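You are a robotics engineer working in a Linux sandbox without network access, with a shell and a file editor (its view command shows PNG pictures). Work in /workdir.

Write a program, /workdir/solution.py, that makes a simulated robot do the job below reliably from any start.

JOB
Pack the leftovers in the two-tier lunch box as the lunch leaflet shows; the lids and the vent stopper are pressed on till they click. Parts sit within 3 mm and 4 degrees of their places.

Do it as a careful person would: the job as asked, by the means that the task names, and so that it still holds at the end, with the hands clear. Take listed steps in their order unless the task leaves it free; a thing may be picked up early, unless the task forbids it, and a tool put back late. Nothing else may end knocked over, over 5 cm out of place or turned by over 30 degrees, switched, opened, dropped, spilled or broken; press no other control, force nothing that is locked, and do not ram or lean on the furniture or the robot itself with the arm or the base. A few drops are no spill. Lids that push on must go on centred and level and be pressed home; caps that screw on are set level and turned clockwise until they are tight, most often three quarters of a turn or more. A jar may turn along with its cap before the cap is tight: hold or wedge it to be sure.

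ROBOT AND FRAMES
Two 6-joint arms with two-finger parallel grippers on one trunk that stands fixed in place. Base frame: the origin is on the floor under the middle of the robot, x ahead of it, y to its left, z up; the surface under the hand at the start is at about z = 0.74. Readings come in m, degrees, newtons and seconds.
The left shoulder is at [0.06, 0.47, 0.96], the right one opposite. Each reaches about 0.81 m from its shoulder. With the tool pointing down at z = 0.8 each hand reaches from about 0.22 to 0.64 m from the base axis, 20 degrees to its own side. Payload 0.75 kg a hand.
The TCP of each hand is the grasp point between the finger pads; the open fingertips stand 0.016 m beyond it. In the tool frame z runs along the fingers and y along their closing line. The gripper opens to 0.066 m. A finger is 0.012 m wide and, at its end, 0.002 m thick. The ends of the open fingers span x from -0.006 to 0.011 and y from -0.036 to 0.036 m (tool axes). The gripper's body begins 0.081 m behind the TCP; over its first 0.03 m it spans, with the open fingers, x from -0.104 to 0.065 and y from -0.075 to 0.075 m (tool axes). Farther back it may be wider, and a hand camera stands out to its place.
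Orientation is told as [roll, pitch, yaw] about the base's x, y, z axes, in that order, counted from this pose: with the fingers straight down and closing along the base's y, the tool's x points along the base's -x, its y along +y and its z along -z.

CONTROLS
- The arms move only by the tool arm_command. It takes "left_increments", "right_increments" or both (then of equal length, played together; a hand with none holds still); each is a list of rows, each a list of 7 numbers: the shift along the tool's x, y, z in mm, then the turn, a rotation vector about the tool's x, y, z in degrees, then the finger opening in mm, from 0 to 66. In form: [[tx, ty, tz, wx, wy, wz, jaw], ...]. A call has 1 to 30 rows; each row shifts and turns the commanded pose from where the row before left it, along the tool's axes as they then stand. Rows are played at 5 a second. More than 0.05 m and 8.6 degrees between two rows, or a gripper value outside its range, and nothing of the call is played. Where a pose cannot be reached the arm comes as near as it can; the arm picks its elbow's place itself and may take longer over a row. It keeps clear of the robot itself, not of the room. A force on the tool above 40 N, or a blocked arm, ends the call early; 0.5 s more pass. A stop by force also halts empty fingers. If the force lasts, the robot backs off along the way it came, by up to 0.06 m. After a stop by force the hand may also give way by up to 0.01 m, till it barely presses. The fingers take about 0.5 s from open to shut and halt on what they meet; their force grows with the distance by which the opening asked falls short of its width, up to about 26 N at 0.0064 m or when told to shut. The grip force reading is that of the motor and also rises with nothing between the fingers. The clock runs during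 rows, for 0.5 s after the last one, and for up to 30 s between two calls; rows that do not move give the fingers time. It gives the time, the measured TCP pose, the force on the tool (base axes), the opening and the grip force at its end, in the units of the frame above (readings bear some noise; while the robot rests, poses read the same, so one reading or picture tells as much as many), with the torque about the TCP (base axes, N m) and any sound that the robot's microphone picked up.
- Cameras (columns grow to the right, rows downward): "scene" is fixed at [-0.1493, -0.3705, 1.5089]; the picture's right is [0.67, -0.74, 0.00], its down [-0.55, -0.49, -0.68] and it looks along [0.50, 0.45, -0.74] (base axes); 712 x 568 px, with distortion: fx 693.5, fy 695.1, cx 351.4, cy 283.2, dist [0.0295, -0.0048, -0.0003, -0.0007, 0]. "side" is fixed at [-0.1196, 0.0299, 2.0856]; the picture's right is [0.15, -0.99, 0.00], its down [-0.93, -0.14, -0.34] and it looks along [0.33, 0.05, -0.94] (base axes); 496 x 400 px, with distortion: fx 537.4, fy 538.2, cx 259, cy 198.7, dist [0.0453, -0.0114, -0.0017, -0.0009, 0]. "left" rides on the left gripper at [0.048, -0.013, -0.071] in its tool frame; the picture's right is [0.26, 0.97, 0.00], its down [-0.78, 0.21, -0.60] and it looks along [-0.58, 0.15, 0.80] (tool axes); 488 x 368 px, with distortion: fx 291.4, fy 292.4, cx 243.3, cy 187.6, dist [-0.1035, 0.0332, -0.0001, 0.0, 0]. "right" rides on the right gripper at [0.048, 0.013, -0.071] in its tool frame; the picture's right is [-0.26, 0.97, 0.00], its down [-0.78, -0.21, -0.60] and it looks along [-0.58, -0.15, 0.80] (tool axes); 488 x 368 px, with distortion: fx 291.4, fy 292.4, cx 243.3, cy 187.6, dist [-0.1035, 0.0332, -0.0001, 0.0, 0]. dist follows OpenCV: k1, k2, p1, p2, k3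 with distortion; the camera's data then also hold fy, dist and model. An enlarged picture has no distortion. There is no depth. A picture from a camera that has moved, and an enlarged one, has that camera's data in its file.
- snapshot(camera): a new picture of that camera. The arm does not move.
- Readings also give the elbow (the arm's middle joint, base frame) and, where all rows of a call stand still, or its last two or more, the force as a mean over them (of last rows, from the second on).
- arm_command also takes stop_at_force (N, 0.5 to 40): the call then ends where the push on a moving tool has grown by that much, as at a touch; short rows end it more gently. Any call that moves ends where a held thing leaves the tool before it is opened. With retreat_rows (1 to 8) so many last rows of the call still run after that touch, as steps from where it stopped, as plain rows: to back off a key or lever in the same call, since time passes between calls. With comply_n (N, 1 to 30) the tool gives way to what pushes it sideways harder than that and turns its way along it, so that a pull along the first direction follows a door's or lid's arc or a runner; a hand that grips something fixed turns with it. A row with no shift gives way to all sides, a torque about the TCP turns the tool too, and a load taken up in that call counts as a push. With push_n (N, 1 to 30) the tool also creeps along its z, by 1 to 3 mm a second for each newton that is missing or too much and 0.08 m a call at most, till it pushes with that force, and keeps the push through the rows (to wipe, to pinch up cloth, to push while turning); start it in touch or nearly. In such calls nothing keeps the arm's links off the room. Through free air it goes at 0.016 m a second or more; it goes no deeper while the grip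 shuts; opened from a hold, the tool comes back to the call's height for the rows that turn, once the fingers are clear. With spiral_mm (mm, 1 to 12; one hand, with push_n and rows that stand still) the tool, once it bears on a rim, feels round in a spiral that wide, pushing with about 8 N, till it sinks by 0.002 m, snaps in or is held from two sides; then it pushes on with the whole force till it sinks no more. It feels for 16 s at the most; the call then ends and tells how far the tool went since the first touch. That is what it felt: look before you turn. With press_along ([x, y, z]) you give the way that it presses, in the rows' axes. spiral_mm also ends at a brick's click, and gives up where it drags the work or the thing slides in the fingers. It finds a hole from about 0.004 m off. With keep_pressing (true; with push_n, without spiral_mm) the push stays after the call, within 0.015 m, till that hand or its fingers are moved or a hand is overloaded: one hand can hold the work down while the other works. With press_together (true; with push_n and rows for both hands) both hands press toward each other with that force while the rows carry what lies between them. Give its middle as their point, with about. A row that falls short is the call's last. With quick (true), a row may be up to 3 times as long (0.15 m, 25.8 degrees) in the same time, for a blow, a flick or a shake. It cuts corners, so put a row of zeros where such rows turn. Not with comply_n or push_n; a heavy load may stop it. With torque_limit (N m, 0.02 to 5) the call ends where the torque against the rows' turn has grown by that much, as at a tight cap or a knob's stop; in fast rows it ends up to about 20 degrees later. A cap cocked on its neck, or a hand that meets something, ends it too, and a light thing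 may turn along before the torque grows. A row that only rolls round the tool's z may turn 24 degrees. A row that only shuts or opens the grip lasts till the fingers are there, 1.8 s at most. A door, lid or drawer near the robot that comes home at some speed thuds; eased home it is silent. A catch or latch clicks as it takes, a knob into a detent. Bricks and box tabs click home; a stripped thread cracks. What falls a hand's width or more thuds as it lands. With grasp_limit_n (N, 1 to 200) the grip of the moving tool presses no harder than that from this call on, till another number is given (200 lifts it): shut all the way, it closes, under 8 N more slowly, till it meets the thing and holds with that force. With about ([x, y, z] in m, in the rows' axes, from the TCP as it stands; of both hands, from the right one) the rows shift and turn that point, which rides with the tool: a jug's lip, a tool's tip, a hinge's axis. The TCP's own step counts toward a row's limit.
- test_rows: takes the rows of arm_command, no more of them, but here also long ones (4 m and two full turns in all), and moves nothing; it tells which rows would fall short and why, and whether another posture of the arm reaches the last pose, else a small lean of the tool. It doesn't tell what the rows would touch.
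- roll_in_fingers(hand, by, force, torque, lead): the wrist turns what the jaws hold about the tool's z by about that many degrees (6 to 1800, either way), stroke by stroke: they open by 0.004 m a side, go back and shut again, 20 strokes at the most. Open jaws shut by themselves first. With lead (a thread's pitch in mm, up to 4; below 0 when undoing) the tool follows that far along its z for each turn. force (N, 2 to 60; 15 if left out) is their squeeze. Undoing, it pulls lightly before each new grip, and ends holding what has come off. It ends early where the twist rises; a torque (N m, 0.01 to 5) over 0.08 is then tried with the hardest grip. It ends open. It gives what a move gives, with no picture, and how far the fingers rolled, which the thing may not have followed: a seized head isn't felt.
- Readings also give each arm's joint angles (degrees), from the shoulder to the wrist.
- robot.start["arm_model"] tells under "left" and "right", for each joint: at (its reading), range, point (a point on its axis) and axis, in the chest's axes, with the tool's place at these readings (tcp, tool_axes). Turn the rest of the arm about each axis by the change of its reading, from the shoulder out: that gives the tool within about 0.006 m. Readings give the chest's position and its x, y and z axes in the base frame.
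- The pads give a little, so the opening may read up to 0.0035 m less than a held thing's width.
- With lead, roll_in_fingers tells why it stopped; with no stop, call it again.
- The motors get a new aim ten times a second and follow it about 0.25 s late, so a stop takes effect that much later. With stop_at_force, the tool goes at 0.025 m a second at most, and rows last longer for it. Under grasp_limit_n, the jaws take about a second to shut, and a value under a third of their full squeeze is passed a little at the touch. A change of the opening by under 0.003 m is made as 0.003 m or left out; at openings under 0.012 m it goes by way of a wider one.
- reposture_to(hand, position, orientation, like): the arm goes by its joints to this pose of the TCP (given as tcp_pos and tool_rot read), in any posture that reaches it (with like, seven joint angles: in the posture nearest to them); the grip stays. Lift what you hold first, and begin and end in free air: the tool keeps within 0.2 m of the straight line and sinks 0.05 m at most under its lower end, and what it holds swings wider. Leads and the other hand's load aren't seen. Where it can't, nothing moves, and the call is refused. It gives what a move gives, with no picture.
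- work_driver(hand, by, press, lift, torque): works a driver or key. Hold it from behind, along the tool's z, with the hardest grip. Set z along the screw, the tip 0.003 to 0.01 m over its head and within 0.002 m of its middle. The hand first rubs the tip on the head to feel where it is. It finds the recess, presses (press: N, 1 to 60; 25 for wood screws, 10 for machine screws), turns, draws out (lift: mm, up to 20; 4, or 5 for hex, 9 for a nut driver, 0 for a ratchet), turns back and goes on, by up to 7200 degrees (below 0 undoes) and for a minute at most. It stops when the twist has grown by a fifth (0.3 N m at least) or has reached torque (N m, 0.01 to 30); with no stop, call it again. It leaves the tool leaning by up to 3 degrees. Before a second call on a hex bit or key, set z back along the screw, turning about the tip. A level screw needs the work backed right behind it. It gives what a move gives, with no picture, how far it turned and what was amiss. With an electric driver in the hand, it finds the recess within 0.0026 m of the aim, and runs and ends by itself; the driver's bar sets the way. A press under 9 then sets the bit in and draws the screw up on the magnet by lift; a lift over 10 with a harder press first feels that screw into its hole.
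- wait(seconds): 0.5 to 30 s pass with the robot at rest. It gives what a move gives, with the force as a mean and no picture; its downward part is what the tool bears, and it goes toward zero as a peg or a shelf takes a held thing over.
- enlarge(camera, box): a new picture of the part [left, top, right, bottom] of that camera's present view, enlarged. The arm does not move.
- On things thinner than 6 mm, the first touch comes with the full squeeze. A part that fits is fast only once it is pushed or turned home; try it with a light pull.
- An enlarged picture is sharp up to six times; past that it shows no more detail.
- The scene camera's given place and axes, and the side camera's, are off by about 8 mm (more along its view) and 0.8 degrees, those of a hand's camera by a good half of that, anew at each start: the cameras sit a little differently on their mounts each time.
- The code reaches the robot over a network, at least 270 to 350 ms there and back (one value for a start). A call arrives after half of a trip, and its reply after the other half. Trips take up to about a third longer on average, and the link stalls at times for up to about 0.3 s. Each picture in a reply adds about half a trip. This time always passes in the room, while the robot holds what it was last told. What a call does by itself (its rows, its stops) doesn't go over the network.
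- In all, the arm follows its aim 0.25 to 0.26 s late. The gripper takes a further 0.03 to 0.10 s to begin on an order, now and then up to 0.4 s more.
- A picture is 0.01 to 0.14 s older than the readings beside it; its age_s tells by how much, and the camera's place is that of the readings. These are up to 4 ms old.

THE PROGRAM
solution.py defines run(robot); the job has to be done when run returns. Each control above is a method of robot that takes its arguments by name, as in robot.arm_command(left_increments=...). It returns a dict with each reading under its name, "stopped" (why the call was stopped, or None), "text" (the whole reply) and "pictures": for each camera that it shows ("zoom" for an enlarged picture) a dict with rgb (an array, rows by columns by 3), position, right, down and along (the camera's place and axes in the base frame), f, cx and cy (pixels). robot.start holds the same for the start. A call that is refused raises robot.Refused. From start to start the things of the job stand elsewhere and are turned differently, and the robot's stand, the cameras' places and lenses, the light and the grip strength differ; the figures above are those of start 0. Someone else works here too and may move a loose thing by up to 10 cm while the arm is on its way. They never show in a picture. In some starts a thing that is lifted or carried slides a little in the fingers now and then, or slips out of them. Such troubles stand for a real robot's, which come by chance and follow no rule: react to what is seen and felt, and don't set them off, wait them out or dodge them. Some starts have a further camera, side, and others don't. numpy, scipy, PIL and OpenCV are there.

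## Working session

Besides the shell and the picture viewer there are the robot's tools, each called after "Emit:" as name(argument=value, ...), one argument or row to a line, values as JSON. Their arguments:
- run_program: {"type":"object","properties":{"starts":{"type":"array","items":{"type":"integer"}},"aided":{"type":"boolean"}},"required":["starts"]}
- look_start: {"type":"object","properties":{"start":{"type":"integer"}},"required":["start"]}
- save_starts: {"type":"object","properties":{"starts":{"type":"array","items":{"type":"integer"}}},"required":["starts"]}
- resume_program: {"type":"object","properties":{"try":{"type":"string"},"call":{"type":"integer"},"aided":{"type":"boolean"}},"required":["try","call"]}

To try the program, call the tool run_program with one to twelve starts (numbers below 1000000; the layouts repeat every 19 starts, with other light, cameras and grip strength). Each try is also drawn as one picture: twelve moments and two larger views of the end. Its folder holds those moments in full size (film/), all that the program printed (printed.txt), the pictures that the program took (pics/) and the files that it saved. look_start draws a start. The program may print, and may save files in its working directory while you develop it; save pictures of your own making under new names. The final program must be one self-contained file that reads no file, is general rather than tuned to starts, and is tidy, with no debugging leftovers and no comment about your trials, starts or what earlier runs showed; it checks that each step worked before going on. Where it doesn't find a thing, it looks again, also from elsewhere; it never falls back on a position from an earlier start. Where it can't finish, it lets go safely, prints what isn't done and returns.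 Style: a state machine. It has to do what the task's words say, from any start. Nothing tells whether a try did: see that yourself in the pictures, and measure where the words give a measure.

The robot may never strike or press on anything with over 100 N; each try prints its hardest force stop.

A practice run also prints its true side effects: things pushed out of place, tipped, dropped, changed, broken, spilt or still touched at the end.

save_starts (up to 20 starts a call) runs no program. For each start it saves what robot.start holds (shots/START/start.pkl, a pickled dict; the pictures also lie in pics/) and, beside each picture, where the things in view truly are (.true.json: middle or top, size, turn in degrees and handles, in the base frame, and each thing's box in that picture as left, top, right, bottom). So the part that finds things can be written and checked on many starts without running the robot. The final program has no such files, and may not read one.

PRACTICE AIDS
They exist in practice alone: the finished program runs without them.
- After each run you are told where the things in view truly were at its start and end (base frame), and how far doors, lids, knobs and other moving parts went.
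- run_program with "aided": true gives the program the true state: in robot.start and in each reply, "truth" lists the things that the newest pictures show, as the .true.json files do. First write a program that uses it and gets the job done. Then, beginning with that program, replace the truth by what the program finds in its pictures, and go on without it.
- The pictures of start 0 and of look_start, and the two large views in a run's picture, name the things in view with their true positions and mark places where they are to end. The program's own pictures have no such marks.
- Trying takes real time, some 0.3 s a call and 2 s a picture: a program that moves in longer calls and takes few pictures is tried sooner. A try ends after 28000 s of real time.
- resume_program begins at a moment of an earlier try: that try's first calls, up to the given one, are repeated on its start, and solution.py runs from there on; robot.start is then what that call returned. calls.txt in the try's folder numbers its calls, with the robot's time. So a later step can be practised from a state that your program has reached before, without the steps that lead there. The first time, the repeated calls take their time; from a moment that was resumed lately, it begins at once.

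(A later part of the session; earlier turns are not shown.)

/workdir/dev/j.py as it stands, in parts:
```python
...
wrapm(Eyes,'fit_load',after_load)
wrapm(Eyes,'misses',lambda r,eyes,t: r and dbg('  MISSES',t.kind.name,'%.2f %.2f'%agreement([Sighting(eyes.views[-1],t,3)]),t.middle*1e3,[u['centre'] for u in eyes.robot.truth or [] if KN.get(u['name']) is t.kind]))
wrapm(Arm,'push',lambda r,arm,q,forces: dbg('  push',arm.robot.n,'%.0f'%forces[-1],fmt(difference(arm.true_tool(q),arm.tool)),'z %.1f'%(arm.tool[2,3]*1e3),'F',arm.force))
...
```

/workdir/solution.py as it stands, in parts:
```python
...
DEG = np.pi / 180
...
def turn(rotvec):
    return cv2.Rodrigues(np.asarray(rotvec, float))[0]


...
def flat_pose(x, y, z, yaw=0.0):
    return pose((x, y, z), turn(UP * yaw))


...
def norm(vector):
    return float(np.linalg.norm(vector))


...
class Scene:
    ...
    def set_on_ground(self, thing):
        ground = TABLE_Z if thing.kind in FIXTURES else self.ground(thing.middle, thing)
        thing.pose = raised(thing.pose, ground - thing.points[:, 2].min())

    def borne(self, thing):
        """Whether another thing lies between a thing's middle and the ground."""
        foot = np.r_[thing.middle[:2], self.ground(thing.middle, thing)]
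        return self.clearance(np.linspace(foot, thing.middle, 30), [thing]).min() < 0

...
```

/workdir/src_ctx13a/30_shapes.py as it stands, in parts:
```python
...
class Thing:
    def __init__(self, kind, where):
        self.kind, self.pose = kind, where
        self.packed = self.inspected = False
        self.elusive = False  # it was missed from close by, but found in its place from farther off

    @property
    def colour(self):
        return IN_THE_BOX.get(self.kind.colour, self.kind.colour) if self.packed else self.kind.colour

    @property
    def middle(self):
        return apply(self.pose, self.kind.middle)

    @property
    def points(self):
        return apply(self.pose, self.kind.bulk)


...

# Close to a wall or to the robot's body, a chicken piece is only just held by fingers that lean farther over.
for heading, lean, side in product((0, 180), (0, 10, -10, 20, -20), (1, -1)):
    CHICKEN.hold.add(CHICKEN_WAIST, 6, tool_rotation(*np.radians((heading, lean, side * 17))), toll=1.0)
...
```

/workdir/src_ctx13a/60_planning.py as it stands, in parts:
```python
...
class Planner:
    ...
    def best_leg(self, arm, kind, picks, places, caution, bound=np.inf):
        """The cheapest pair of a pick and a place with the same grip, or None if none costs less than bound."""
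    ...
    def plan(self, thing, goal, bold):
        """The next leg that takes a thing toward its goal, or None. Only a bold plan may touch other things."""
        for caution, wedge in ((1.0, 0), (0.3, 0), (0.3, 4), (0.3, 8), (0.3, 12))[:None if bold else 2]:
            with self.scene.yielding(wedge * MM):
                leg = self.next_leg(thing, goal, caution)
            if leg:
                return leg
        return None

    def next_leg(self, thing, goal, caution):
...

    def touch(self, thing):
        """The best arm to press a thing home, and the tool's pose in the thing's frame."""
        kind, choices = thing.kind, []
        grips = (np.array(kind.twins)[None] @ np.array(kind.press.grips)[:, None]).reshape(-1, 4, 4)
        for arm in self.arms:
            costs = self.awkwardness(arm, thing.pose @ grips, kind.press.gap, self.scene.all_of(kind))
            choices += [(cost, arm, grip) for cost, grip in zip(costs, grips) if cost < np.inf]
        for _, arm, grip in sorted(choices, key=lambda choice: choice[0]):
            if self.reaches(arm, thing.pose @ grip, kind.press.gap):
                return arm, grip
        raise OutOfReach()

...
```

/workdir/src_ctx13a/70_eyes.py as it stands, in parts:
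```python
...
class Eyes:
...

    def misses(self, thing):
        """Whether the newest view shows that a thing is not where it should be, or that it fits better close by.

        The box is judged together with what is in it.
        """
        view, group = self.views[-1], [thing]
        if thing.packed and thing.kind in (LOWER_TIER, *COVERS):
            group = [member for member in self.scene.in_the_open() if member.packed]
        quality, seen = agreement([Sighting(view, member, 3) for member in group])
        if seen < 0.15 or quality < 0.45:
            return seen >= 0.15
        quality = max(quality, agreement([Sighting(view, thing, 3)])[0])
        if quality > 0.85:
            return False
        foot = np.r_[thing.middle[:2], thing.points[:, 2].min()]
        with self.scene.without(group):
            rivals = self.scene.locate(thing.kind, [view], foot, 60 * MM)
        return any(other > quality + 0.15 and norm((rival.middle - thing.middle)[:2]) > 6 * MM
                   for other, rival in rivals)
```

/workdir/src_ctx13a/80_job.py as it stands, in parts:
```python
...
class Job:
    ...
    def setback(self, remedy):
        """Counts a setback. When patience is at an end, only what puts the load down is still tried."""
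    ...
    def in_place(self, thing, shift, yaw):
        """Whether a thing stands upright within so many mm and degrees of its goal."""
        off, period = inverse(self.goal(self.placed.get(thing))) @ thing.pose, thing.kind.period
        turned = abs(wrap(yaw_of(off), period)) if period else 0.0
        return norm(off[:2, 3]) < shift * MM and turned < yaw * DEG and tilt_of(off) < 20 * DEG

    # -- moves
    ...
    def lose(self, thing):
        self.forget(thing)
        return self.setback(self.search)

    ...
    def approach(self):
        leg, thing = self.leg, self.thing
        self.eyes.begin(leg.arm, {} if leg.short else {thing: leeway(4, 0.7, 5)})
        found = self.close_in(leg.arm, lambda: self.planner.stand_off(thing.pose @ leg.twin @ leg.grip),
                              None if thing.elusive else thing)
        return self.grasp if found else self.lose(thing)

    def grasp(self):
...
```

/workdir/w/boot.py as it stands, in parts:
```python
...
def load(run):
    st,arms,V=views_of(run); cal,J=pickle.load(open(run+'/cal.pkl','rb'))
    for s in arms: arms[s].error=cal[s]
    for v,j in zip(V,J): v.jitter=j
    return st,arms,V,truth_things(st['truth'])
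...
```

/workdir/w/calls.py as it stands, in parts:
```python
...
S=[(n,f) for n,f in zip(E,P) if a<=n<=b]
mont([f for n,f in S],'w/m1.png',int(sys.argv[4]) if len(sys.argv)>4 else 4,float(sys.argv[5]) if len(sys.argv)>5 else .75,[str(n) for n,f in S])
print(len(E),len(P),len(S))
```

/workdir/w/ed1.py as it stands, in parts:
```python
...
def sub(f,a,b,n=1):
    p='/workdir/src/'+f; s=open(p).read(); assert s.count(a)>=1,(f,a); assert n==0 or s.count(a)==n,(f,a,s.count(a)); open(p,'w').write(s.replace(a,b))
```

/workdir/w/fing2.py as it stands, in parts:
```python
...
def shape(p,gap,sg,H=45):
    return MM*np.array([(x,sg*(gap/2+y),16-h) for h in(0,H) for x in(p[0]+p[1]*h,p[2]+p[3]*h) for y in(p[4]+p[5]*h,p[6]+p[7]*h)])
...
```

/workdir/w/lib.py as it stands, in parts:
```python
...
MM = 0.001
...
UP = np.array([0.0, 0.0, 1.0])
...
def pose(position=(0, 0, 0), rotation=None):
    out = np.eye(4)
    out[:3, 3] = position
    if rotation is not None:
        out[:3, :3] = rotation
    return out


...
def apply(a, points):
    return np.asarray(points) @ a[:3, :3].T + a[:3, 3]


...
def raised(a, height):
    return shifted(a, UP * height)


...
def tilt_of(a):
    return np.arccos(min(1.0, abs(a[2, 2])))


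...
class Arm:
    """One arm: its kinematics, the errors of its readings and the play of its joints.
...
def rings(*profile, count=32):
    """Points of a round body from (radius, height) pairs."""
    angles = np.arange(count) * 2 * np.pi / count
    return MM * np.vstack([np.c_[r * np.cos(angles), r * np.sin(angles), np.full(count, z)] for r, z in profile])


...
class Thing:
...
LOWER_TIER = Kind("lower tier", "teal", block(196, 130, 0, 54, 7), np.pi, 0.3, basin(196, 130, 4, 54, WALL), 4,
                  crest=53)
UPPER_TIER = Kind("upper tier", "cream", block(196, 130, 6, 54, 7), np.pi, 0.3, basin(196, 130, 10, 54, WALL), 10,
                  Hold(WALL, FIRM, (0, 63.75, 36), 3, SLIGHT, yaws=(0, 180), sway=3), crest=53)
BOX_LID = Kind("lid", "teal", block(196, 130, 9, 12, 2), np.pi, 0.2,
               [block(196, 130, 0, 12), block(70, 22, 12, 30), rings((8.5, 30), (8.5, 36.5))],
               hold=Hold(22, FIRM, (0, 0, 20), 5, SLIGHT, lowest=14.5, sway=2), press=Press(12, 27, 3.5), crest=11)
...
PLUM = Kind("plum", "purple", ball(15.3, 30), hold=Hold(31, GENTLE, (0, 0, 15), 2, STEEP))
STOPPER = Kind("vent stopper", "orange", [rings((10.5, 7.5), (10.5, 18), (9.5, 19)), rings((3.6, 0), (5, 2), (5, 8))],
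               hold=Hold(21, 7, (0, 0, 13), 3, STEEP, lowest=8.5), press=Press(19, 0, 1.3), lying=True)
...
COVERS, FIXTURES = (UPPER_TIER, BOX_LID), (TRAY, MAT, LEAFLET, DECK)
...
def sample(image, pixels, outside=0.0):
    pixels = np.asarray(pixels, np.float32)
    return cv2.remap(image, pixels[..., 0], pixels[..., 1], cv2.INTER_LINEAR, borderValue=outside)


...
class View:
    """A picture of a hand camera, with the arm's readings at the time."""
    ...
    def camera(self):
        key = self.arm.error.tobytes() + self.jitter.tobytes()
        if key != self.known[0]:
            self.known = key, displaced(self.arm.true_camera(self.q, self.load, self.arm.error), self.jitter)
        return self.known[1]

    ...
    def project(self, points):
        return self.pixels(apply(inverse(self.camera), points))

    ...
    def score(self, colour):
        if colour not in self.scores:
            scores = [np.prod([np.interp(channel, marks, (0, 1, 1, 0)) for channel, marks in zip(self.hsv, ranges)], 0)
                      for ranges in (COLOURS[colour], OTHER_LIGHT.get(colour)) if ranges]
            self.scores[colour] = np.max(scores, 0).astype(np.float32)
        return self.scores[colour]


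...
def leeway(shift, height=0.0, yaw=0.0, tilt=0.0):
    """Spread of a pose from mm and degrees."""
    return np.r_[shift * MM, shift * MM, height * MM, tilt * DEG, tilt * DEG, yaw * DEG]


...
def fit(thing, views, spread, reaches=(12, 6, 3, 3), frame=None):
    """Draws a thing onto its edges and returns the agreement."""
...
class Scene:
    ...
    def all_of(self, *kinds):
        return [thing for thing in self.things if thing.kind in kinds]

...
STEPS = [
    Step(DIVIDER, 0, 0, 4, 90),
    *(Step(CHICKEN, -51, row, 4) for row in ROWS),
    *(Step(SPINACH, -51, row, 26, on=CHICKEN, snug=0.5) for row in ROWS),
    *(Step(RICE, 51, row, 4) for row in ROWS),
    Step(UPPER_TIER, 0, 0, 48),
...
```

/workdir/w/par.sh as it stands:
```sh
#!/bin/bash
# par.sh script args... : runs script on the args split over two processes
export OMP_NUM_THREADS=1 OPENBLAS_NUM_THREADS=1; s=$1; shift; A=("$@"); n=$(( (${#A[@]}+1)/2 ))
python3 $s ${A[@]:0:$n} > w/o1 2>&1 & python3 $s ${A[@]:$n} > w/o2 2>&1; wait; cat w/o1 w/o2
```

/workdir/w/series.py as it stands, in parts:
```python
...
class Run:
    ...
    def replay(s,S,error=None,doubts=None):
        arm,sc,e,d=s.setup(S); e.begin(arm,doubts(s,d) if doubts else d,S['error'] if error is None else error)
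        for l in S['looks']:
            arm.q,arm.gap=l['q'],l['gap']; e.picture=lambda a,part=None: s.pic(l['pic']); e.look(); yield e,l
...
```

```bash
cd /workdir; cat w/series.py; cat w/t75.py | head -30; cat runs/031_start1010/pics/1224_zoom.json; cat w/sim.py
```

```text
"""Offline replay of look series saved by dev/j.py."""
from data import *
KINDS={k.name:k for k in [*INVENTORY,DECK,SEALED_POT]}
def thing_of(p):
    t=Thing(KINDS[p[0]],p[1].copy()); t.packed,_,t.inspected=p[2:5]; return t
class Run:
    def __init__(s,run):
        s.run=run; s.start,s.log=pickle.load(open(run+'/log.pkl','rb')); s.series=pickle.load(open(run+'/series.pkl','rb'))
        s.files=[f for f in sorted(glob.glob(run+'/pics/*.png'),key=lambda f:int(os.path.basename(f).split('_')[0])) if not os.path.basename(f).startswith('000')]
        r=R(); r.start=s.start; s.robot=r; s.arms={k:Arm(r,k) for k in('left','right')}
    def pic(s,i):
        f=s.files[i-1]; j=json.load(open(f[:-3]+'json')); j['rgb']=cv2.imread(f)[:,:,::-1].copy(); return j
    def setup(s,S):
        arm=s.arms[S['side']]
        for k,v in S['arm'].items(): setattr(arm,k,np.copy(v) if v.ndim else float(v))
        sc=Scene(); sc.things[:]=[thing_of(p) for p in S['things']]; sc.missing=[]
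        arm.load,arm.held=(Thing(KINDS[S['load'][0]],np.eye(4)),S['load'][1].copy()) if S['load'] else (None,None)
        e=Eyes(s.robot,sc); T=sc.things
        s.box=T[S['box']] if S['box'] is not None else None; s.thing=arm.load or (T[S['thing']] if S['thing'] is not None else None)
        return arm,sc,e,{T[i]:d for i,d in S['doubts'].items()}
    def replay(s,S,error=None,doubts=None):
        arm,sc,e,d=s.setup(S); e.begin(arm,doubts(s,d) if doubts else d,S['error'] if error is None else error)
        for l in S['looks']:
            arm.q,arm.gap=l['q'],l['gap']; e.picture=lambda a,part=None: s.pic(l['pic']); e.look(); yield e,l
def true_pose(truth,t,near=None):
    kind=POT if t.kind is SEALED_POT else t.kind
    c=[u for u in truth or [] if KN.get(u['name']) is kind]
    if not c: return None
    u=min(c,key=lambda u:norm(np.array(u['centre'])-t.middle))
    if norm(np.array(u['centre'])-t.middle)>.03: return None
    yaw=u['yaw']*DEG+(np.pi/2 if kind is DIVIDER else 0)
    yaw=yaw_of(t.pose)+wrap(yaw-yaw_of(t.pose),np.pi) if kind.period else yaw_of(t.pose)
    return flat_pose(*u['centre'][:2],u['centre'][2]-kind.size[2]/2,yaw)
from series import *
import collections
D=collections.defaultdict(list)
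for run in sys.argv[1:]:
    if not os.path.exists(run+'/series.pkl'): continue
    r=Run(run)
    for S in r.series:
        if S['state']!='check' or len(S['looks'])<2 or S['box'] is None or S['things'][S['box']][0]!='lower tier': continue
        if S['things'][S['thing']][0] not in ('spinach clump','rice ball','chicken piece'): continue
        for e,l in r.replay(S): pass
        tr=l['truth']; B=true_pose(tr,r.box)
        if B is None: continue
        cam=inverse(r.box.pose)@e.views[-1].camera
        for t in e.scene.packed():
            if t.kind in (SPINACH,RICE,CHICKEN):
                c=[u for u in tr if KN.get(u['name']) is t.kind]
                if not c: continue
                p=apply(B@inverse(r.box.pose),t.middle); i=min(range(len(c)),key=lambda i:norm(c[i]['centre']-p)); u=c[i]
                if norm(u['centre']-p)>.006: continue
                d=(apply(inverse(r.box.pose),t.middle)-apply(inverse(B),u['centre']))*1e3
                rel=apply(inverse(B),u['centre'])*1e3
                D[t.kind.name].append((run[5:],S['n'],t is r.thing,*d,u['yaw']*DEG-yaw_of(B),*rel[:2],*(cam[:3,3]*1e3),*u['size']))
pickle.dump(dict(D),open('w/t75_%s.pkl'%sys.argv[1][5:],'wb'))
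{"position": [0.256, -0.0374, 0.8455], "right": [0.7748, 0.623, -0.108], "down": [0.4284, -0.3916, 0.8143], "along": [0.4649, -0.6771, -0.5704], "f": 268.6, "cx": 243.2, "cy": 187.9, "age_s": 0.104}from boot import *
import time, lib, traceback
PTS=np.array([(x,y,-82) for x in (-9,12) for y in (-42,42)])*MM
def selfd(T):
    W=apply(T,PTS)/MM; dx,dz=W[:,0]-196,W[:,2]-866
    return np.where((dx>0)&(dz>0),np.hypot(dx,dz),np.maximum(dx,dz)).min()-5
class Fake:
    class Refused(Exception): pass
    def __init__(s,st): s.start=st; s.state=dict(st); s.cmd={}; s.n=0; s.rows=0; s.low=9; s.tests=0
    def test_rows(s,**k):
        s.tests+=1
        for arm in s.job.arms:
            rows=k.get(arm.side+'_increments')
            if rows:
                T=arm.command
                for r in rows: T=T@pose(np.array(r[:3])*MM,turn(np.array(r[3:6])*DEG))
                return {'text':'%d (row'%len(rows) if selfd(T)<0 else 'ok'}
    def reply(s,arm,cmd,jaw):
        q=arm.solve(cmd,arm.q)
        if q is None: q=arm.q; print('   unreachable',arm.side,cmd[:3,3],s.job.name)
        q=q-(arm.aim_for(q)-q); t=arm.chain(q)[0]; d=arm.side
        s.state.update({d+'_tcp_pos':t[:3,3].tolist(),d+'_tool_rot':angles_of(t[:3,:3]).tolist(),d+'_joint angles':np.insert(q/DEG,2,0).tolist(),d+'_finger_gap':max(jaw,arm.load.kind.hold.width if arm.load else 0),'stopped':None})
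        return dict(s.state)
    def arm_command(s,**k):
        s.n+=1
        for arm in s.job.arms:
            rows=k.get(arm.side+'_increments')
            if rows:
                s.rows+=len(rows); assert len(rows)<=30
                for r in rows: assert norm(r[:3])<=50 and norm(r[3:6])<=8.6, r
                return s.reply(arm,arm.command,rows[-1][6]*MM)
def follow(arm,path,still=0,**k):
    job=arm.robot.job; T=np.array([arm.true_tool(q) for q in path])
    if job.name in('carry','preview','approach','check','press','search','finish') and len(path)>6:
        r=job.planner.room(T[1:],arm.gap,load=arm.load_points).min()
        if r<.005: print('   close %.1f'%(r*1e3),job.name,job.step.kind.name if job.todo else '',arm.side)
    prev=[arm.q,*path][-2]; d=selfd(arm.chain(arm.aim_for(path[-1],np.sign(path[-1]-prev)))[0])
    if d<1: print('   self %.1f'%d,job.name,job.step.kind.name if job.todo else '',arm.side)
    arm.q=path[-1]; arm.command=arm.chain(arm.aim_for(arm.q))[0]; arm.read=arm.chain(arm.q)[0]; arm.robot.n+=1; arm.robot.rows+=len(path)+3
Arm.follow=follow
def fingers(arm,opening,rows=2,**k): arm.jaw=opening; arm.gap=max(opening,arm.load.kind.hold.width if arm.load else 0); arm.robot.n+=1; arm.robot.rows+=rows
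Arm.fingers=fingers
def push(arm,q,forces): arm.clicked=True; arm.robot.n+=3
Arm.push=push
Arm.regain=lambda arm,rise: None
def look(e,part=None): e.robot.n+=1; e.robot.looks+=1; e.views.append(None)
Eyes.look=look; Eyes.misses=lambda e,t: False
def locate(sc,kind,views,middle,radius,depth): return [(1.0,sc.lost)]
Scene.locate=locate; lib.fit=lambda *a,**k:(1,1)
_way=Planner.way
def way(pl,arm,target):
    try: return _way(pl,arm,target)
    except OutOfReach:
        pickle.dump(([(t.kind.name,t.pose,t.packed) for t in pl.scene.things],arm.side,arm.q,arm.error,target,arm.load and (arm.load.kind.name,arm.held)),open('w/way_%s.pkl'%run[5:],'wb'))
        print('   way',arm.side,np.round(arm.tool[:3,3]*1e3),np.round(angles_of(arm.tool[:3,:3])),'->',np.round(target[:3,3]*1e3),np.round(angles_of(target[:3,:3])))
        raise
Planner.way=way
import os,pickle
if os.environ.get('KINDS'): STEPS[:]=[s for s in STEPS if s.kind.name[:3] in os.environ['KINDS']]
for run in sys.argv[1:]:
    st,arms,V,sc=load_scene(run); f=Fake(st); f.looks=0; job=f.job=Job(f); job.scene.things[:]=sc.things; job.scene.missing=[]
    for a in job.arms:
        a.error=a.surveyed=arms[a.side].error; a.q=a.joints_for(parking(a),a.q)
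    state=job.choose; t0=time.time(); out=[]
    while state:
        job.name=state.__name__; job.scene.lost=th=job.thing
        try: nxt=state()
        except OutOfReach as e:
            print('   OutOfReach',job.name,job.step.kind.name,[x.name for x in traceback.extract_tb(e.__traceback__)][1:]); nxt=job.setback(job.recover)
        if job.name=='plan':
            l=job.leg
            if l: out.append('%s%.0f/%.0f°%s'%(l.arm.side[0],l.cost,tilt_of(job.destination()@l.grip)/DEG,'' if l.last else '>'))
            else: out.append('NONE')
        if job.name=='tick_off': out.append(th.kind.name[:3]+' ')
        state=nxt
    print(run[5:],'%.0fs'%(time.time()-t0),'calls',f.n,'looks',f.looks,'tests',f.tests,'rows',f.rows,''.join(out),flush=True)
import resource; print('maxrss MB',resource.getrusage(resource.RUSAGE_SELF).ru_maxrss//1024)
```

```bash
cd /workdir && cat > w/t84.py <<'EOF'
from series import *
def stat(view,t):
    face=apply(t.pose,(0,0,.01325))+.00575*UP
    R=np.array([face+rings((r,0),count=32) for r in np.arange(0,7.6,.75)])
    px=view.project(R); L=sample(view.light,px).sum(2); lo,hi=np.percentile(L,(5,95))
    g=np.abs(np.log(L[2:]+.003)-np.log(L[:-2]+.003))
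    return lo/hi, np.percentile(g,90), px
crops=[]
def crop(view,px,txt):
    c=px[0,0].round().astype(int); im=cv2.copyMakeBorder((view.rgb[:,:,::-1]*255).astype(np.uint8),50,50,50,50,0)[c[1]:c[1]+100,c[0]:c[0]+100].copy()
    if im.shape[:2]!=(100,100): return
    for p in px[-1]-c+50: cv2.circle(im,tuple(int(x) for x in p),0,(255,0,0))
    cv2.putText(im,txt,(1,10),0,.35,(0,0,0),2);cv2.putText(im,txt,(1,10),0,.35,(255,255,255),1); crops.append(im)
for run in sys.argv[1:]:
    if not os.path.exists(run+'/series.pkl'): continue
    r=Run(run)
    for S in r.series:
        if S['state'] not in('approach','press') or len(S['looks'])<2 or S['thing'] is None or S['things'][S['thing']][0]!='vent stopper': continue
        for e,l in r.replay(S): pass
        if tilt_of(r.thing.pose)>.5: continue
        a,b,px=stat(e.views[-1],r.thing); print(run[5:],S['state'],'%.2f %.2f'%(a,b)); crop(e.views[-1],px,'%.2f %.2f'%(a,b))
st=pickle.load(open('shots/1010/start.pkl','rb')); rb=R(); rb.start=st; arm=Arm(rb,'left')
for n in (1224,1247,1257,1261,1286,1297,1301,1321,1332,1336,1361,1372,1376,1397,1410,1414,1438,1449,1453,1472,1482,1486,1506,1516,1520,1539,1552,1556,1581):
    f='runs/031_start1010/pics/%d_zoom.png'%n; j=json.load(open(f[:-3]+'json')); j['rgb']=cv2.imread(f)[:,:,::-1].copy()
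    v=View(arm,j); sc=v.score('orange')>.5; sc[160:]=0; nl,lab,ss,cen=cv2.connectedComponentsWithStats(sc.astype(np.uint8)); c=cen[1+ss[1:,4].argmax()]
    ray=v.camera[:3,:3]@np.r_[(c-v.middle)/v.focus,1]; d=.0215*v.focus/ss[1+ss[1:,4].argmax(),2]
    t=Thing(STOPPER,pose(v.camera[:3,3]+ray*d-UP*.013)); q=fit(t,[v],leeway(4,4),(8,4,3))
    a,b,px=stat(v,t); print(n,'%.2f %.2f'%(a,b),q); crop(v,px,'%.2f %.2f'%(a,b))
while len(crops)%14: crops.append(np.zeros((100,100,3),np.uint8))
cv2.imwrite('w/m1.png',np.vstack([np.hstack(crops[i:i+14]) for i in range(0,len(crops),14)]))
EOF
timeout 550 python3 w/t84.py runs/030_* runs/025_* runs/023_* 2>&1 | tail -100 | awk '{printf "%s | ", $0}'
```

```text
030_start1003 approach 0.29 0.21 | 030_start1003 press 0.85 0.04 | 030_start1006 approach 0.50 0.11 | 030_start1006 press 0.85 0.06 | 030_start1007 approach 0.76 0.06 | 030_start1007 approach 0.53 0.13 | 030_start1007 press 0.83 0.05 | 030_start1009 approach 0.77 0.05 | 030_start1009 press 0.90 0.03 | 030_start20 approach 0.82 0.05 | 030_start20 press 0.93 0.03 | 030_start21 approach 0.91 0.03 | 030_start21 press 0.89 0.03 | 030_start22 approach 0.18 0.35 | 030_start22 press 0.87 0.04 | 030_start28 approach 0.15 0.41 | 030_start28 approach 0.70 0.10 | 030_start28 press 0.87 0.05 | 030_start5 approach 0.52 0.16 | 030_start5 approach 0.69 0.08 | 030_start5 press 0.80 0.05 | 025_start19 approach 0.78 0.05 | 025_start19 approach 0.54 0.13 | 025_start19 press 0.88 0.04 | 025_start21 approach 0.92 0.03 | 025_start21 press 0.89 0.04 | 025_start24 approach 0.60 0.12 | 025_start24 approach 0.86 0.04 | 025_start24 press 0.80 0.05 | 025_start25 approach 0.87 0.06 | 025_start25 approach 0.73 0.10 | 025_start25 press 0.90 0.05 | 025_start26 approach 0.49 0.14 | 025_start26 approach 0.37 0.20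 | 025_start26 press 0.53 0.11 | 025_start27 approach 0.57 0.11 | 025_start27 approach 0.14 0.37 | 025_start27 press 0.75 0.07 | 023_start11 approach 0.55 0.11 | 023_start11 approach 0.95 0.02 | 023_start11 press 0.88 0.03 | 023_start13 approach 0.64 0.09 | 023_start13 approach 0.54 0.11 | 023_start13 press 0.83 0.04 | 023_start14 approach 0.91 0.02 | 023_start14 press 0.61 0.11 | 023_start15 approach 0.69 0.06 | 023_start15 press 0.81 0.06 | 023_start18 approach 0.68 0.10 | 023_start18 press 0.81 0.06 | 023_start3 approach 0.22 0.27 | 023_start3 press 0.84 0.05 | 023_start8 approach 0.63 0.10 | 023_start8 approach 0.14 0.38 | 023_start8 press 0.79 0.05 | 023_start9 approach 0.72 0.07 | 023_start9 press 0.85 0.06 | 1224 0.14 0.97 (np.float64(0.7954545454545454), np.float64(1.0)) | 1247 0.32 0.59 (np.float64(0.7619047619047619), np.float64(1.0)) | 1257 0.17 0.64 (np.float64(0.9302325581395349), np.float64(1.0)) | 1261 0.40 0.42 (np.float64(0.9148936170212766), np.float64(1.0)) | 1286 0.20 0.59 (np.float64(0.8), np.float64(1.0)) | 1297 0.40 0.50 (np.float64(0.7674418604651163), np.float64(1.0)) | 1301 0.43 0.48 (np.float64(0.9148936170212766), np.float64(1.0)) | 1321 0.24 0.69 (np.float64(0.7333333333333333), np.float64(1.0)) | 1332 0.41 0.46 (np.float64(0.6976744186046512), np.float64(1.0)) | 1336 0.37 0.54 (np.float64(0.7021276595744681), np.float64(1.0)) | 1361 0.21 0.56 (np.float64(0.8888888888888888), np.float64(1.0)) | 1372 0.36 0.50 (np.float64(0.9090909090909091), np.float64(1.0)) | 1376 0.46 0.42 (np.float64(0.9591836734693877), np.float64(1.0)) | 1397 0.38 0.49 (np.float64(0.8695652173913043), np.float64(1.0)) | 1410 0.34 0.65 (np.float64(0.9090909090909091), np.float64(1.0)) | 1414 0.30 0.58 (np.float64(0.782608695652174), np.float64(1.0)) | 1438 0.28 0.61 (np.float64(0.7555555555555555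), np.float64(1.0)) | 1449 0.36 0.57 (np.float64(0.9302325581395349), np.float64(1.0)) | 1453 0.16 0.54 (np.float64(0.8936170212765957), np.float64(1.0)) | 1472 0.29 0.58 (np.float64(0.7555555555555555), np.float64(1.0)) | 1482 0.33 0.64 (np.float64(0.7441860465116279), np.float64(1.0)) | 1486 0.41 0.40 (np.float64(0.851063829787234), np.float64(1.0)) | 1506 0.17 0.56 (np.float64(0.9347826086956522), np.float64(1.0)) | 1516 0.49 0.42 (np.float64(0.9555555555555556), np.float64(1.0)) | 1520 0.39 0.40 (np.float64(0.8085106382978723), np.float64(1.0)) | 1539 0.24 0.63 (np.float64(0.7555555555555555), np.float64(1.0)) | 1552 0.44 0.37 (np.float64(0.8604651162790697), np.float64(1.0)) | 1556 0.36 0.45 (np.float64(0.6888888888888889), np.float64(1.0)) | 1581 0.45 0.37 (np.float64(0.7857142857142857), np.float64(1.0)) | 
```

View /workdir/w/m1.png

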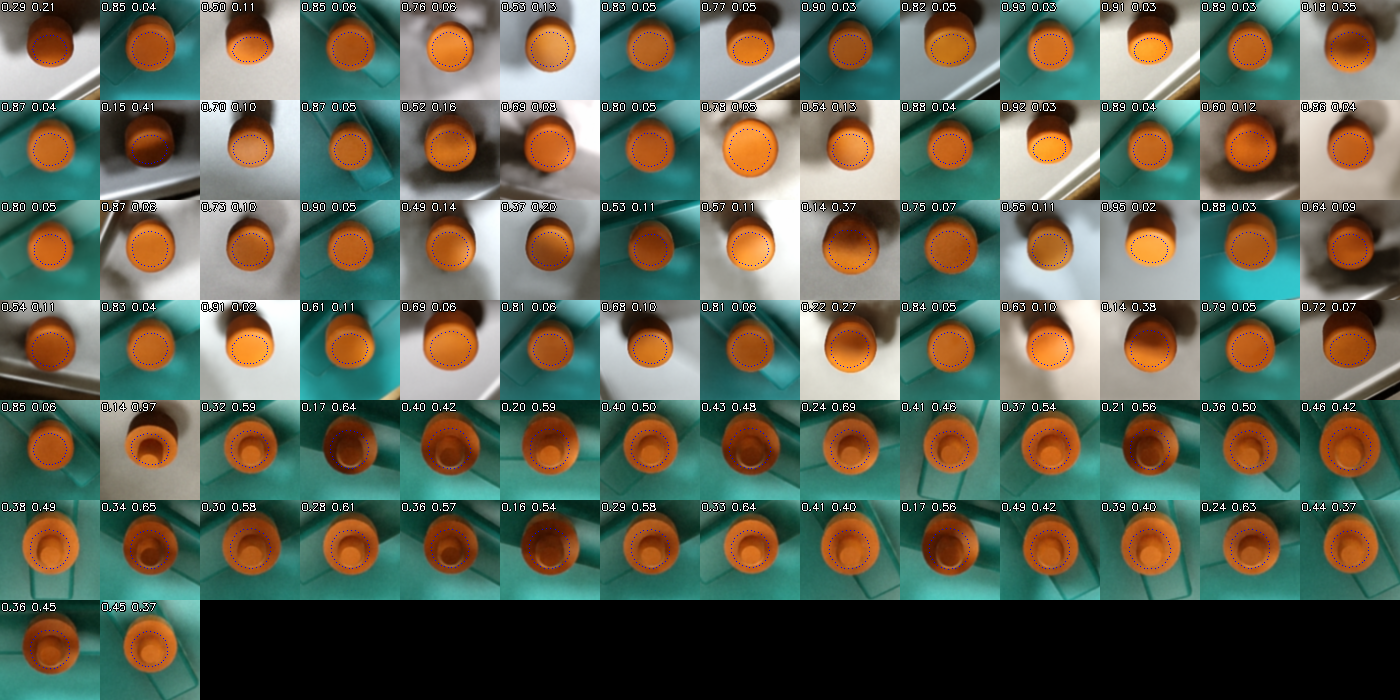

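```bash
cd /workdir && python3 - <<'EOF'
import re
s=open('w/t84.py').read()
a=s.index('def stat'); b=s.index('crops=[]')
s=s[:a]+'''def stat(view,t):
    face=apply(t.pose,(0,0,.01325))+.00575*UP
    R=np.array([face+rings((r,0),count=32) for r in np.arange(0,7.6,.75)])
    px=view.project(R)
    ticks=np.arange(-5,5.1,.5)*MM
    G=face+np.stack(np.meshgrid(ticks,ticks,[0.]),-1)[:,:,0]
    L=np.log(sample(view.light,view.project(G)).sum(2)+.003)
    a=np.abs(ndimage.gaussian_laplace(L,1.5))[3:-3,3:-3].mean()
    L=np.log(sample(view.light,px).sum(2)+.003).ravel(); x,y=((R-face)[...,:2].reshape(-1,2)/MM/7).T
    A=np.polynomial.polynomial.polyvander2d(x,y,(3,3)); b=(L-A@np.linalg.lstsq(A,L,rcond=None)[0]).std()
    return a*10,b,px
'''+s[b:]
s=s.replace("print(run[5:],S['state'],'%.2f %.2f'%(a,b))","print('%.2f/%.3f'%(a,b))").replace("print(n,'%.2f %.2f'%(a,b),q)","print('I%.2f/%.3f'%(a,b))")
open('w/t84.py','w').write(s)
EOF
timeout 550 python3 w/t84.py runs/030_* runs/025_* runs/023_* 2>&1 | tail -100 | awk '{printf "%s ", $0}'
```

```text
0.04/0.020 0.03/0.013 0.04/0.015 0.03/0.016 0.03/0.012 0.05/0.018 0.03/0.013 0.03/0.012 0.02/0.011 0.02/0.012 0.02/0.008 0.02/0.009 0.02/0.011 0.18/0.073 0.02/0.013 0.17/0.105 0.05/0.020 0.04/0.020 0.08/0.034 0.02/0.012 0.02/0.011 0.03/0.014 0.04/0.014 0.03/0.014 0.02/0.009 0.02/0.012 0.06/0.024 0.02/0.009 0.02/0.009 0.03/0.013 0.04/0.020 0.04/0.017 0.05/0.017 0.06/0.024 0.03/0.014 0.04/0.019 0.12/0.060 0.04/0.026 0.04/0.015 0.01/0.004 0.02/0.008 0.06/0.024 0.04/0.018 0.03/0.013 0.01/0.006 0.03/0.011 0.03/0.010 0.04/0.013 0.03/0.011 0.04/0.016 0.11/0.041 0.03/0.015 0.03/0.016 0.21/0.089 0.03/0.016 0.04/0.023 0.05/0.019 I0.53/0.199 I0.32/0.195 I0.21/0.192 I0.27/0.183 I0.35/0.200 I0.22/0.162 I0.26/0.194 I0.33/0.238 I0.24/0.163 I0.27/0.187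 I0.18/0.165 I0.24/0.168 I0.24/0.141 I0.26/0.180 I0.40/0.212 I0.28/0.191 I0.29/0.212 I0.41/0.208 I0.19/0.147 I0.31/0.203 I0.32/0.204 I0.22/0.124 I0.19/0.176 I0.24/0.144 I0.25/0.149 I0.32/0.236 I0.22/0.117 I0.24/0.175 I0.24/0.130 
```

```bash
cd /workdir && python3 - <<'EOF'
s=open('w/t84.py').read()
a=s.index('def stat'); b=s.index('crops=[]')
s=s[:a]+'''DATA=[]
def stat(view,t):
    face=apply(t.pose,(0,0,.01325))+.00575*UP
    R=np.array([face+rings((r,0),count=32) for r in np.arange(1,8)])
    px=view.project(R); DATA.append((sample(view.light,px),(R-face)[...,:2]/MM/7))
    return 0,0,px
'''+s[b:]+'''
pickle.dump(DATA,open('w/t84.pkl','wb'))
'''
open('w/t84.py','w').write(s)
EOF
timeout 550 python3 w/t84.py runs/030_* runs/025_* runs/023_* >/dev/null; python3 - <<'EOF'
import pickle,numpy as np
D=pickle.load(open('/workdir/w/t84.pkl','rb'))
for deg in (3,4,5,6):
  for tot in (0,1):
    out=[]
    for L,xy in D:
        L=np.log(L.sum(2)+.003).ravel(); x,y=xy.reshape(-1,2).T
        A=np.polynomial.polynomial.polyvander2d(x,y,(deg,deg))
        if tot: A=A[:,[i*(deg+1)+j for i in range(deg+1) for j in range(deg+1) if i+j<=deg]]
        out.append((L-A@np.linalg.lstsq(A,L,rcond=None)[0]).std())
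    print(deg,tot,np.round(np.sort(out[:-29])[-5:],3),np.round(np.sort(out[-29:])[:5],3))
EOF
```

```text
3 0 [0.038 0.058 0.064 0.078 0.095] [0.119 0.121 0.126 0.134 0.14 ]
3 1 [0.044 0.069 0.071 0.095 0.104] [0.127 0.133 0.136 0.14  0.144]
4 0 [0.03  0.032 0.034 0.046 0.058] [0.086 0.09  0.091 0.1   0.102]
4 1 [0.037 0.037 0.043 0.054 0.062] [0.096 0.097 0.098 0.106 0.107]
5 0 [0.023 0.024 0.027 0.042 0.044] [0.074 0.074 0.08  0.083 0.088]
5 1 [0.025 0.026 0.03  0.049 0.055] [0.079 0.081 0.087 0.092 0.093]
6 0 [0.017 0.023 0.025 0.03  0.03 ] [0.056 0.058 0.062 0.067 0.072]
6 1 [0.022 0.024 0.027 0.034 0.035] [0.074 0.074 0.075 0.079 0.08 ]
```

```bash
cd /workdir/w && cat ../dev/a1.py ../dev/a2.py ../dev/rec.py; cat > ed2.py <<'EOF'
from ed1 import sub
sub('30_shapes.py','''    @property
    def middle(self):
        return apply(self.pose, self.kind.middle)
''','''    @property
    def upturned(self):
        return self.kind is STOPPER and self.pose[2, 2] < -0.5

    @property
    def middle(self):
        return apply(self.pose, self.kind.middle)
''')
sub('30_shapes.py','''
# Close to a wall or''','''
# The stopper's head is gripped alike either way up.
HEAD, HEAD_HEIGHT = 13.25 * MM * UP, 11.5 * MM
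TURNED_OVER = pose(2 * HEAD, turn((np.pi, 0, 0)))
STOPPER.hold.grips += [TURNED_OVER @ grip for grip in STOPPER.hold.grips]
STOPPER.hold.tolls *= 2

# Close to a wall or''')
sub('60_planning.py','''                leg = self.next_leg(thing, goal, caution)
''','''                leg = self.lay_down(thing, caution) if thing.upturned else self.next_leg(thing, goal, caution)
''')
sub('60_planning.py','''    def touch(self, thing):
''','''    def lay_down(self, thing, caution):
        """A leg that lays an upturned thing on its side, so that it can be stood up from its other end."""
        kind, ignore, best = thing.kind, [thing], None
        from_above = np.array(kind.hold.grips)[:, 2, 2] < 0
        for arm in self.arms:
            picks = self.picks(arm, kind, thing.pose, ignore)
            for spot, yaw in product(self.spots(thing, [arm], thing.pose)[:2], np.arange(8) * np.pi / 4):
                tools, costs, openings = self.places(arm, kind, spot @ flat_pose(0, 0, 0, yaw) @ kind.rests[1], ignore)
                places = tools, costs + costs[from_above].min(), openings
                leg = self.best_leg(arm, kind, picks, places, caution, best.cost if best else np.inf)
                if leg:
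                    best, leg.last = leg, False
        return best

    def touch(self, thing):
''')
sub('70_eyes.py','''    def misses(self, thing):
''','''    def sees_stem(self, stopper):
        """Whether the newest view shows the stem on a standing stopper's upper face, where a shadow would be soft."""
        view, spots = self.views[-1], rings(*((radius, 0) for radius in range(1, 8)))
        pixels = view.project(apply(stopper.pose, HEAD) + HEAD_HEIGHT / 2 * UP + spots)
        shades = np.log(sample(view.light, pixels[None])[0].sum(1) + 0.003)
        smooth = np.polynomial.polynomial.polyvander2d(*spots[:, :2].T / spots.max(), (5, 5))
        return np.std(shades - smooth @ np.linalg.lstsq(smooth, shades, rcond=None)[0]) > 0.06

    def misses(self, thing):
''')
sub('80_job.py','''        return norm(off[:2, 3]) < shift * MM and turned < yaw * DEG and tilt_of(off) < 20 * DEG
''','''        return norm(off[:2, 3]) < shift * MM and turned < yaw * DEG and tilt_of(off) < 20 * DEG and not thing.upturned
''')
sub('80_job.py','''        return self.grasp if found else self.lose(thing)
''','''        if not found:
            return self.lose(thing)
        if thing.kind is STOPPER and tilt_of(thing.pose) < 30 * DEG and self.eyes.sees_stem(thing) != thing.upturned:
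            thing.pose = thing.pose @ TURNED_OVER
            if not self.scene.borne(thing):
                self.scene.set_on_ground(thing)
            return self.setback(self.plan)
        return self.grasp
''')
EOF
python3 ed2.py; cd ..; ./build.sh; awk 'length>120' solution.py
```

```text
def exp(robot):
    new_job(robot).run()
    raise SystemError('dev end')
def exp(robot):
    del STEPS[5:]
    new_job(robot).run()
    raise SystemError('dev end')
import pickle, time as _time
LIMITS=[3200,5400]
class Recorder:
    def __init__(s,robot):
        s._r=robot; s.start=robot.start; s.Refused=robot.Refused; s.log=[]; s.n=0; s.pics=0; s.truth=robot.start.get('truth'); s.t0=_time.time(); s.series=[]; s.saves=[]
    def __getattr__(s,name):
        def call(**k):
            if s.n>LIMITS[0] or _time.time()-s.t0>LIMITS[1]: raise SystemError('dev cap')
            try: r=getattr(s._r,name)(**k)
            except s.Refused as e: dbg('  REFUSED',name,e); raise
            s.n+=1; s.pics+=bool(r.get('pictures'))
            if r.get('truth'): s.truth=r['truth']
            s.log.append((name,k,{a:b for a,b in r.items() if a!='pictures'},bool(r.get('pictures'))))
            return r
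        return call
    def save(s): pickle.dump((s.start,s.log),open('log.pkl','wb')); pickle.dump(s.series,open('series.pkl','wb')); pickle.dump(s.saves,open('saves.pkl','wb'))
LOGF=open('dev.txt','w')
def dbg(*a):
    print(*a,file=LOGF,flush=True)
np.set_printoptions(precision=2,suppress=True,linewidth=220)
def run(robot):
    robot=Recorder(robot)
    try: exp(robot)
    finally: robot.save()
```

```bash
cd /workdir && python3 - <<'EOF'
s=open('w/sim.py').read()
s=s.replace("Eyes.look=look;","Eyes.sees_stem=lambda e,t: t.upturned\nEyes.look=look;")
s=s.replace("    state=job.choose;","""    if os.environ.get('FLIP'):
        STEPS[:]=job.todo[:]=[STEPS[-1]]; t=job.scene.all_of(STOPPER)[0]; t.inspected=True; t.pose=flat_pose(*t.middle[:2],.76)@TURNED_OVER; job.scene.set_on_ground(t)
        job.scene.things[:]=[x for x in job.scene.things if x.kind in (*FIXTURES,STOPPER,LOWER_TIER,UPPER_TIER,BOX_LID)]
        L,U,T=[job.scene.all_of(k)[0] for k in (LOWER_TIER,UPPER_TIER,BOX_LID)]; U.pose=raised(L.pose,.048); T.pose=raised(U.pose,.045); L.packed=U.packed=T.packed=True; job.box=T
        if os.environ['FLIP']=='2': t.pose=T.pose@flat_pose(0,0,.0365-.0075)@TURNED_OVER
    state=job.choose;""")
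open('w/sim.py','w').write(s)
EOF
FLIP=1 w/par.sh w/sim.py runs/013_start{0,2,3,4,7,9,11,12,16,18} runs/018_start{1,13,17,18}; FLIP=2 w/par.sh w/sim.py runs/013_start{0,2,3,4,7,9,11,12,16,18} runs/018_start{1,13,17,18}
```

```text
The lunch box is packed.
013_start0 7s calls 85 looks 18 tests 38 rows 463 r15/46°>r13/52°>l0/0°ven 
The lunch box is packed.
013_start2 6s calls 85 looks 18 tests 28 rows 502 r15/46°>r15/52°>l2/10°ven 
The lunch box is packed.
013_start3 5s calls 85 looks 18 tests 11 rows 443 r14/46°>r13/52°>l0/0°ven 
The lunch box is packed.
013_start4 5s calls 85 looks 18 tests 19 rows 434 r14/52°>r15/52°>l2/10°ven 
   way right [ 300. -420. 1000.] [ 0.  5. 35.] -> [283. -43. 873.] [-0. 38. 90.]
   OutOfReach approach vent stopper ['approach', 'close_in', 'travel', 'way', 'way']
   way right [ 302. -419. 1024.] [ 0.  5. 35.] -> [283. -43. 873.] [-0. 38. 90.]
   OutOfReach approach vent stopper ['approach', 'close_in', 'travel', 'way', 'way']
   way right [ 303. -417. 1048.] [ 0.  5. 35.] -> [283. -43. 873.] [-0. 38. 90.]
   OutOfReach approach vent stopper ['approach', 'close_in', 'travel', 'way', 'way']
   way right [ 300. -420. 1000.] [ 0.  5. 35.] -> [283. -43. 873.] [-0. 38. 90.]
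   OutOfReach approach vent stopper ['approach', 'close_in', 'travel', 'way', 'way']
   way right [ 302. -419. 1024.] [ 0.  5. 35.] -> [283. -34. 863.] [  0. -46. -90.]
   OutOfReach approach vent stopper ['approach', 'close_in', 'travel', 'way', 'way']
   way right [ 303. -417. 1048.] [ 0.  5. 35.] -> [283. -43. 873.] [-0. 38. 90.]
   OutOfReach approach vent stopper ['approach', 'close_in', 'travel', 'way', 'way']
Not done: vent stopper
013_start7 15s calls 34 looks 4 tests 64 rows 201 r14/46°>r13/52°>r13/52°>r14/52°>r14/52°>r16/44°>r15/52°>
The lunch box is packed.
013_start9 5s calls 85 looks 18 tests 33 rows 477 r15/46°>r14/52°>l1/10°ven 
The lunch box is packed.
013_start11 4s calls 85 looks 18 tests 8 rows 458 r14/46°>r16/52°>l2/20°ven 
maxrss MB 306
The lunch box is packed.
013_start12 5s calls 85 looks 18 tests 19 rows 503 r15/46°>r15/52°>r1/10°ven 
The lunch box is packed.
013_start16 5s calls 85 looks 18 tests 28 rows 442 r14/46°>r13/52°>l0/0°ven 
The lunch box is packed.
013_start18 6s calls 85 looks 18 tests 28 rows 490 r15/46°>r15/52°>r2/10°ven 
The lunch box is packed.
018_start1 6s calls 85 looks 18 tests 26 rows 433 r16/54°>r17/52°>l1/10°ven 
The lunch box is packed.
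018_start13 6s calls 85 looks 18 tests 28 rows 463 r15/46°>r13/52°>l0/0°ven 
The lunch box is packed.
018_start17 6s calls 85 looks 18 tests 33 rows 462 r15/46°>r13/52°>l0/0°ven 
The lunch box is packed.
018_start18 6s calls 85 looks 18 tests 28 rows 490 r15/46°>r15/52°>r2/10°ven 
maxrss MB 353
Still running in the background as job /tmp/bash_jobs.1000/1a4c820e03c4 (pid 18291).
```

```bash
cd /workdir; cat /tmp/bash_jobs.1000/1a4c820e03c4/stdout | tail -5; ps aux | grep sim.py | head; kill -- -$(cat /tmp/bash_jobs.1000/1a4c820e03c4/pid); cat w/par.sh; FLIP=2 timeout 60 python3 -X faulthandler -c "
import faulthandler,sys; faulthandler.dump_traceback_later(30); sys.path.insert(0,'w'); sys.argv=['x','runs/013_start0']; exec(open('w/sim.py').read())" 2>&1 | tail -20
```

```text
The lunch box is packed.
018_start17 6s calls 85 looks 18 tests 33 rows 462 r15/46°>r13/52°>l0/0°ven 
The lunch box is packed.
018_start18 6s calls 85 looks 18 tests 28 rows 490 r15/46°>r15/52°>r2/10°ven 
maxrss MB 353
agent    18300  0.0  0.1   5260  4196 ?        S    03:13   0:00 /bin/bash w/par.sh w/sim.py runs/013_start0 runs/013_start2 runs/013_start3 runs/013_start4 runs/013_start7 runs/013_start9 runs/013_start11 runs/013_start12 runs/013_start16 runs/013_start18 runs/018_start1 runs/018_start13 runs/018_start17 runs/018_start18
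agent    18325  0.0  0.0   4320  2684 ?        S    03:31   0:00 grep sim.py
#!/bin/bash
# par.sh script args... : runs script on the args split over two processes
export OMP_NUM_THREADS=1 OPENBLAS_NUM_THREADS=1; s=$1; shift; A=("$@"); n=$(( (${#A[@]}+1)/2 ))
python3 $s ${A[@]:0:$n} > w/o1 2>&1 & python3 $s ${A[@]:$n} > w/o2 2>&1; wait; cat w/o1 w/o2
Timeout (0:00:30)!
Thread 0x00007f1d986b7780 (most recent call first):
  File "/workdir/w/lib.py", line 1146 in clearance
  File "/workdir/w/lib.py", line 1273 in room
  File "/workdir/w/lib.py", line 1306 in awkwardness
  File "/workdir/w/lib.py", line 1313 in options
  File "/workdir/w/lib.py", line 1319 in picks
  File "/workdir/w/lib.py", line 1401 in next_leg
  File "/workdir/w/lib.py", line 1380 in plan
  File "/workdir/w/lib.py", line 1887 in plan
  File "<string>", line 73 in <module>
  File "<string>", line 2 in <module>
```

```bash
cd /workdir && sed -i 's/^    while state:$/    while state and time.time()-t0<float(os.environ.get("CAP",150)):\n        if os.environ.get("V"): print(state.__name__,job.setbacks,job.relays,job.thing and np.round(job.thing.pose[:3,2:].T.ravel(),3))/' w/sim.py && FLIP=2 CAP=25 V=1 timeout 100 python3 w/sim.py runs/013_start0 2>&1 | cut -c1-200 | head -60
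```

```text
choose 0 0 None
plan 0 0 [ 0.   -0.   -1.    0.37  0.13  0.89]
approach 0 1 [ 0.   -0.   -1.    0.37  0.13  0.89]
grasp 0 1 [ 0.   -0.   -1.    0.37  0.13  0.89]
carry 0 1 [ 0.   -0.   -1.    0.37  0.13  0.89]
set_down 0 1 [ 0.   -0.   -1.    0.37  0.13  0.89]
release 0 1 [ 0.   -0.   -1.    0.37  0.13  0.89]
choose 0 1 [-1.    0.04 -0.    0.35 -0.03  0.75]
plan 0 1 [-1.    0.04 -0.    0.35 -0.03  0.75]
013_start0 31s calls 19 looks 4 tests 139 rows 155 r18/47°>NONE
maxrss MB 238
```

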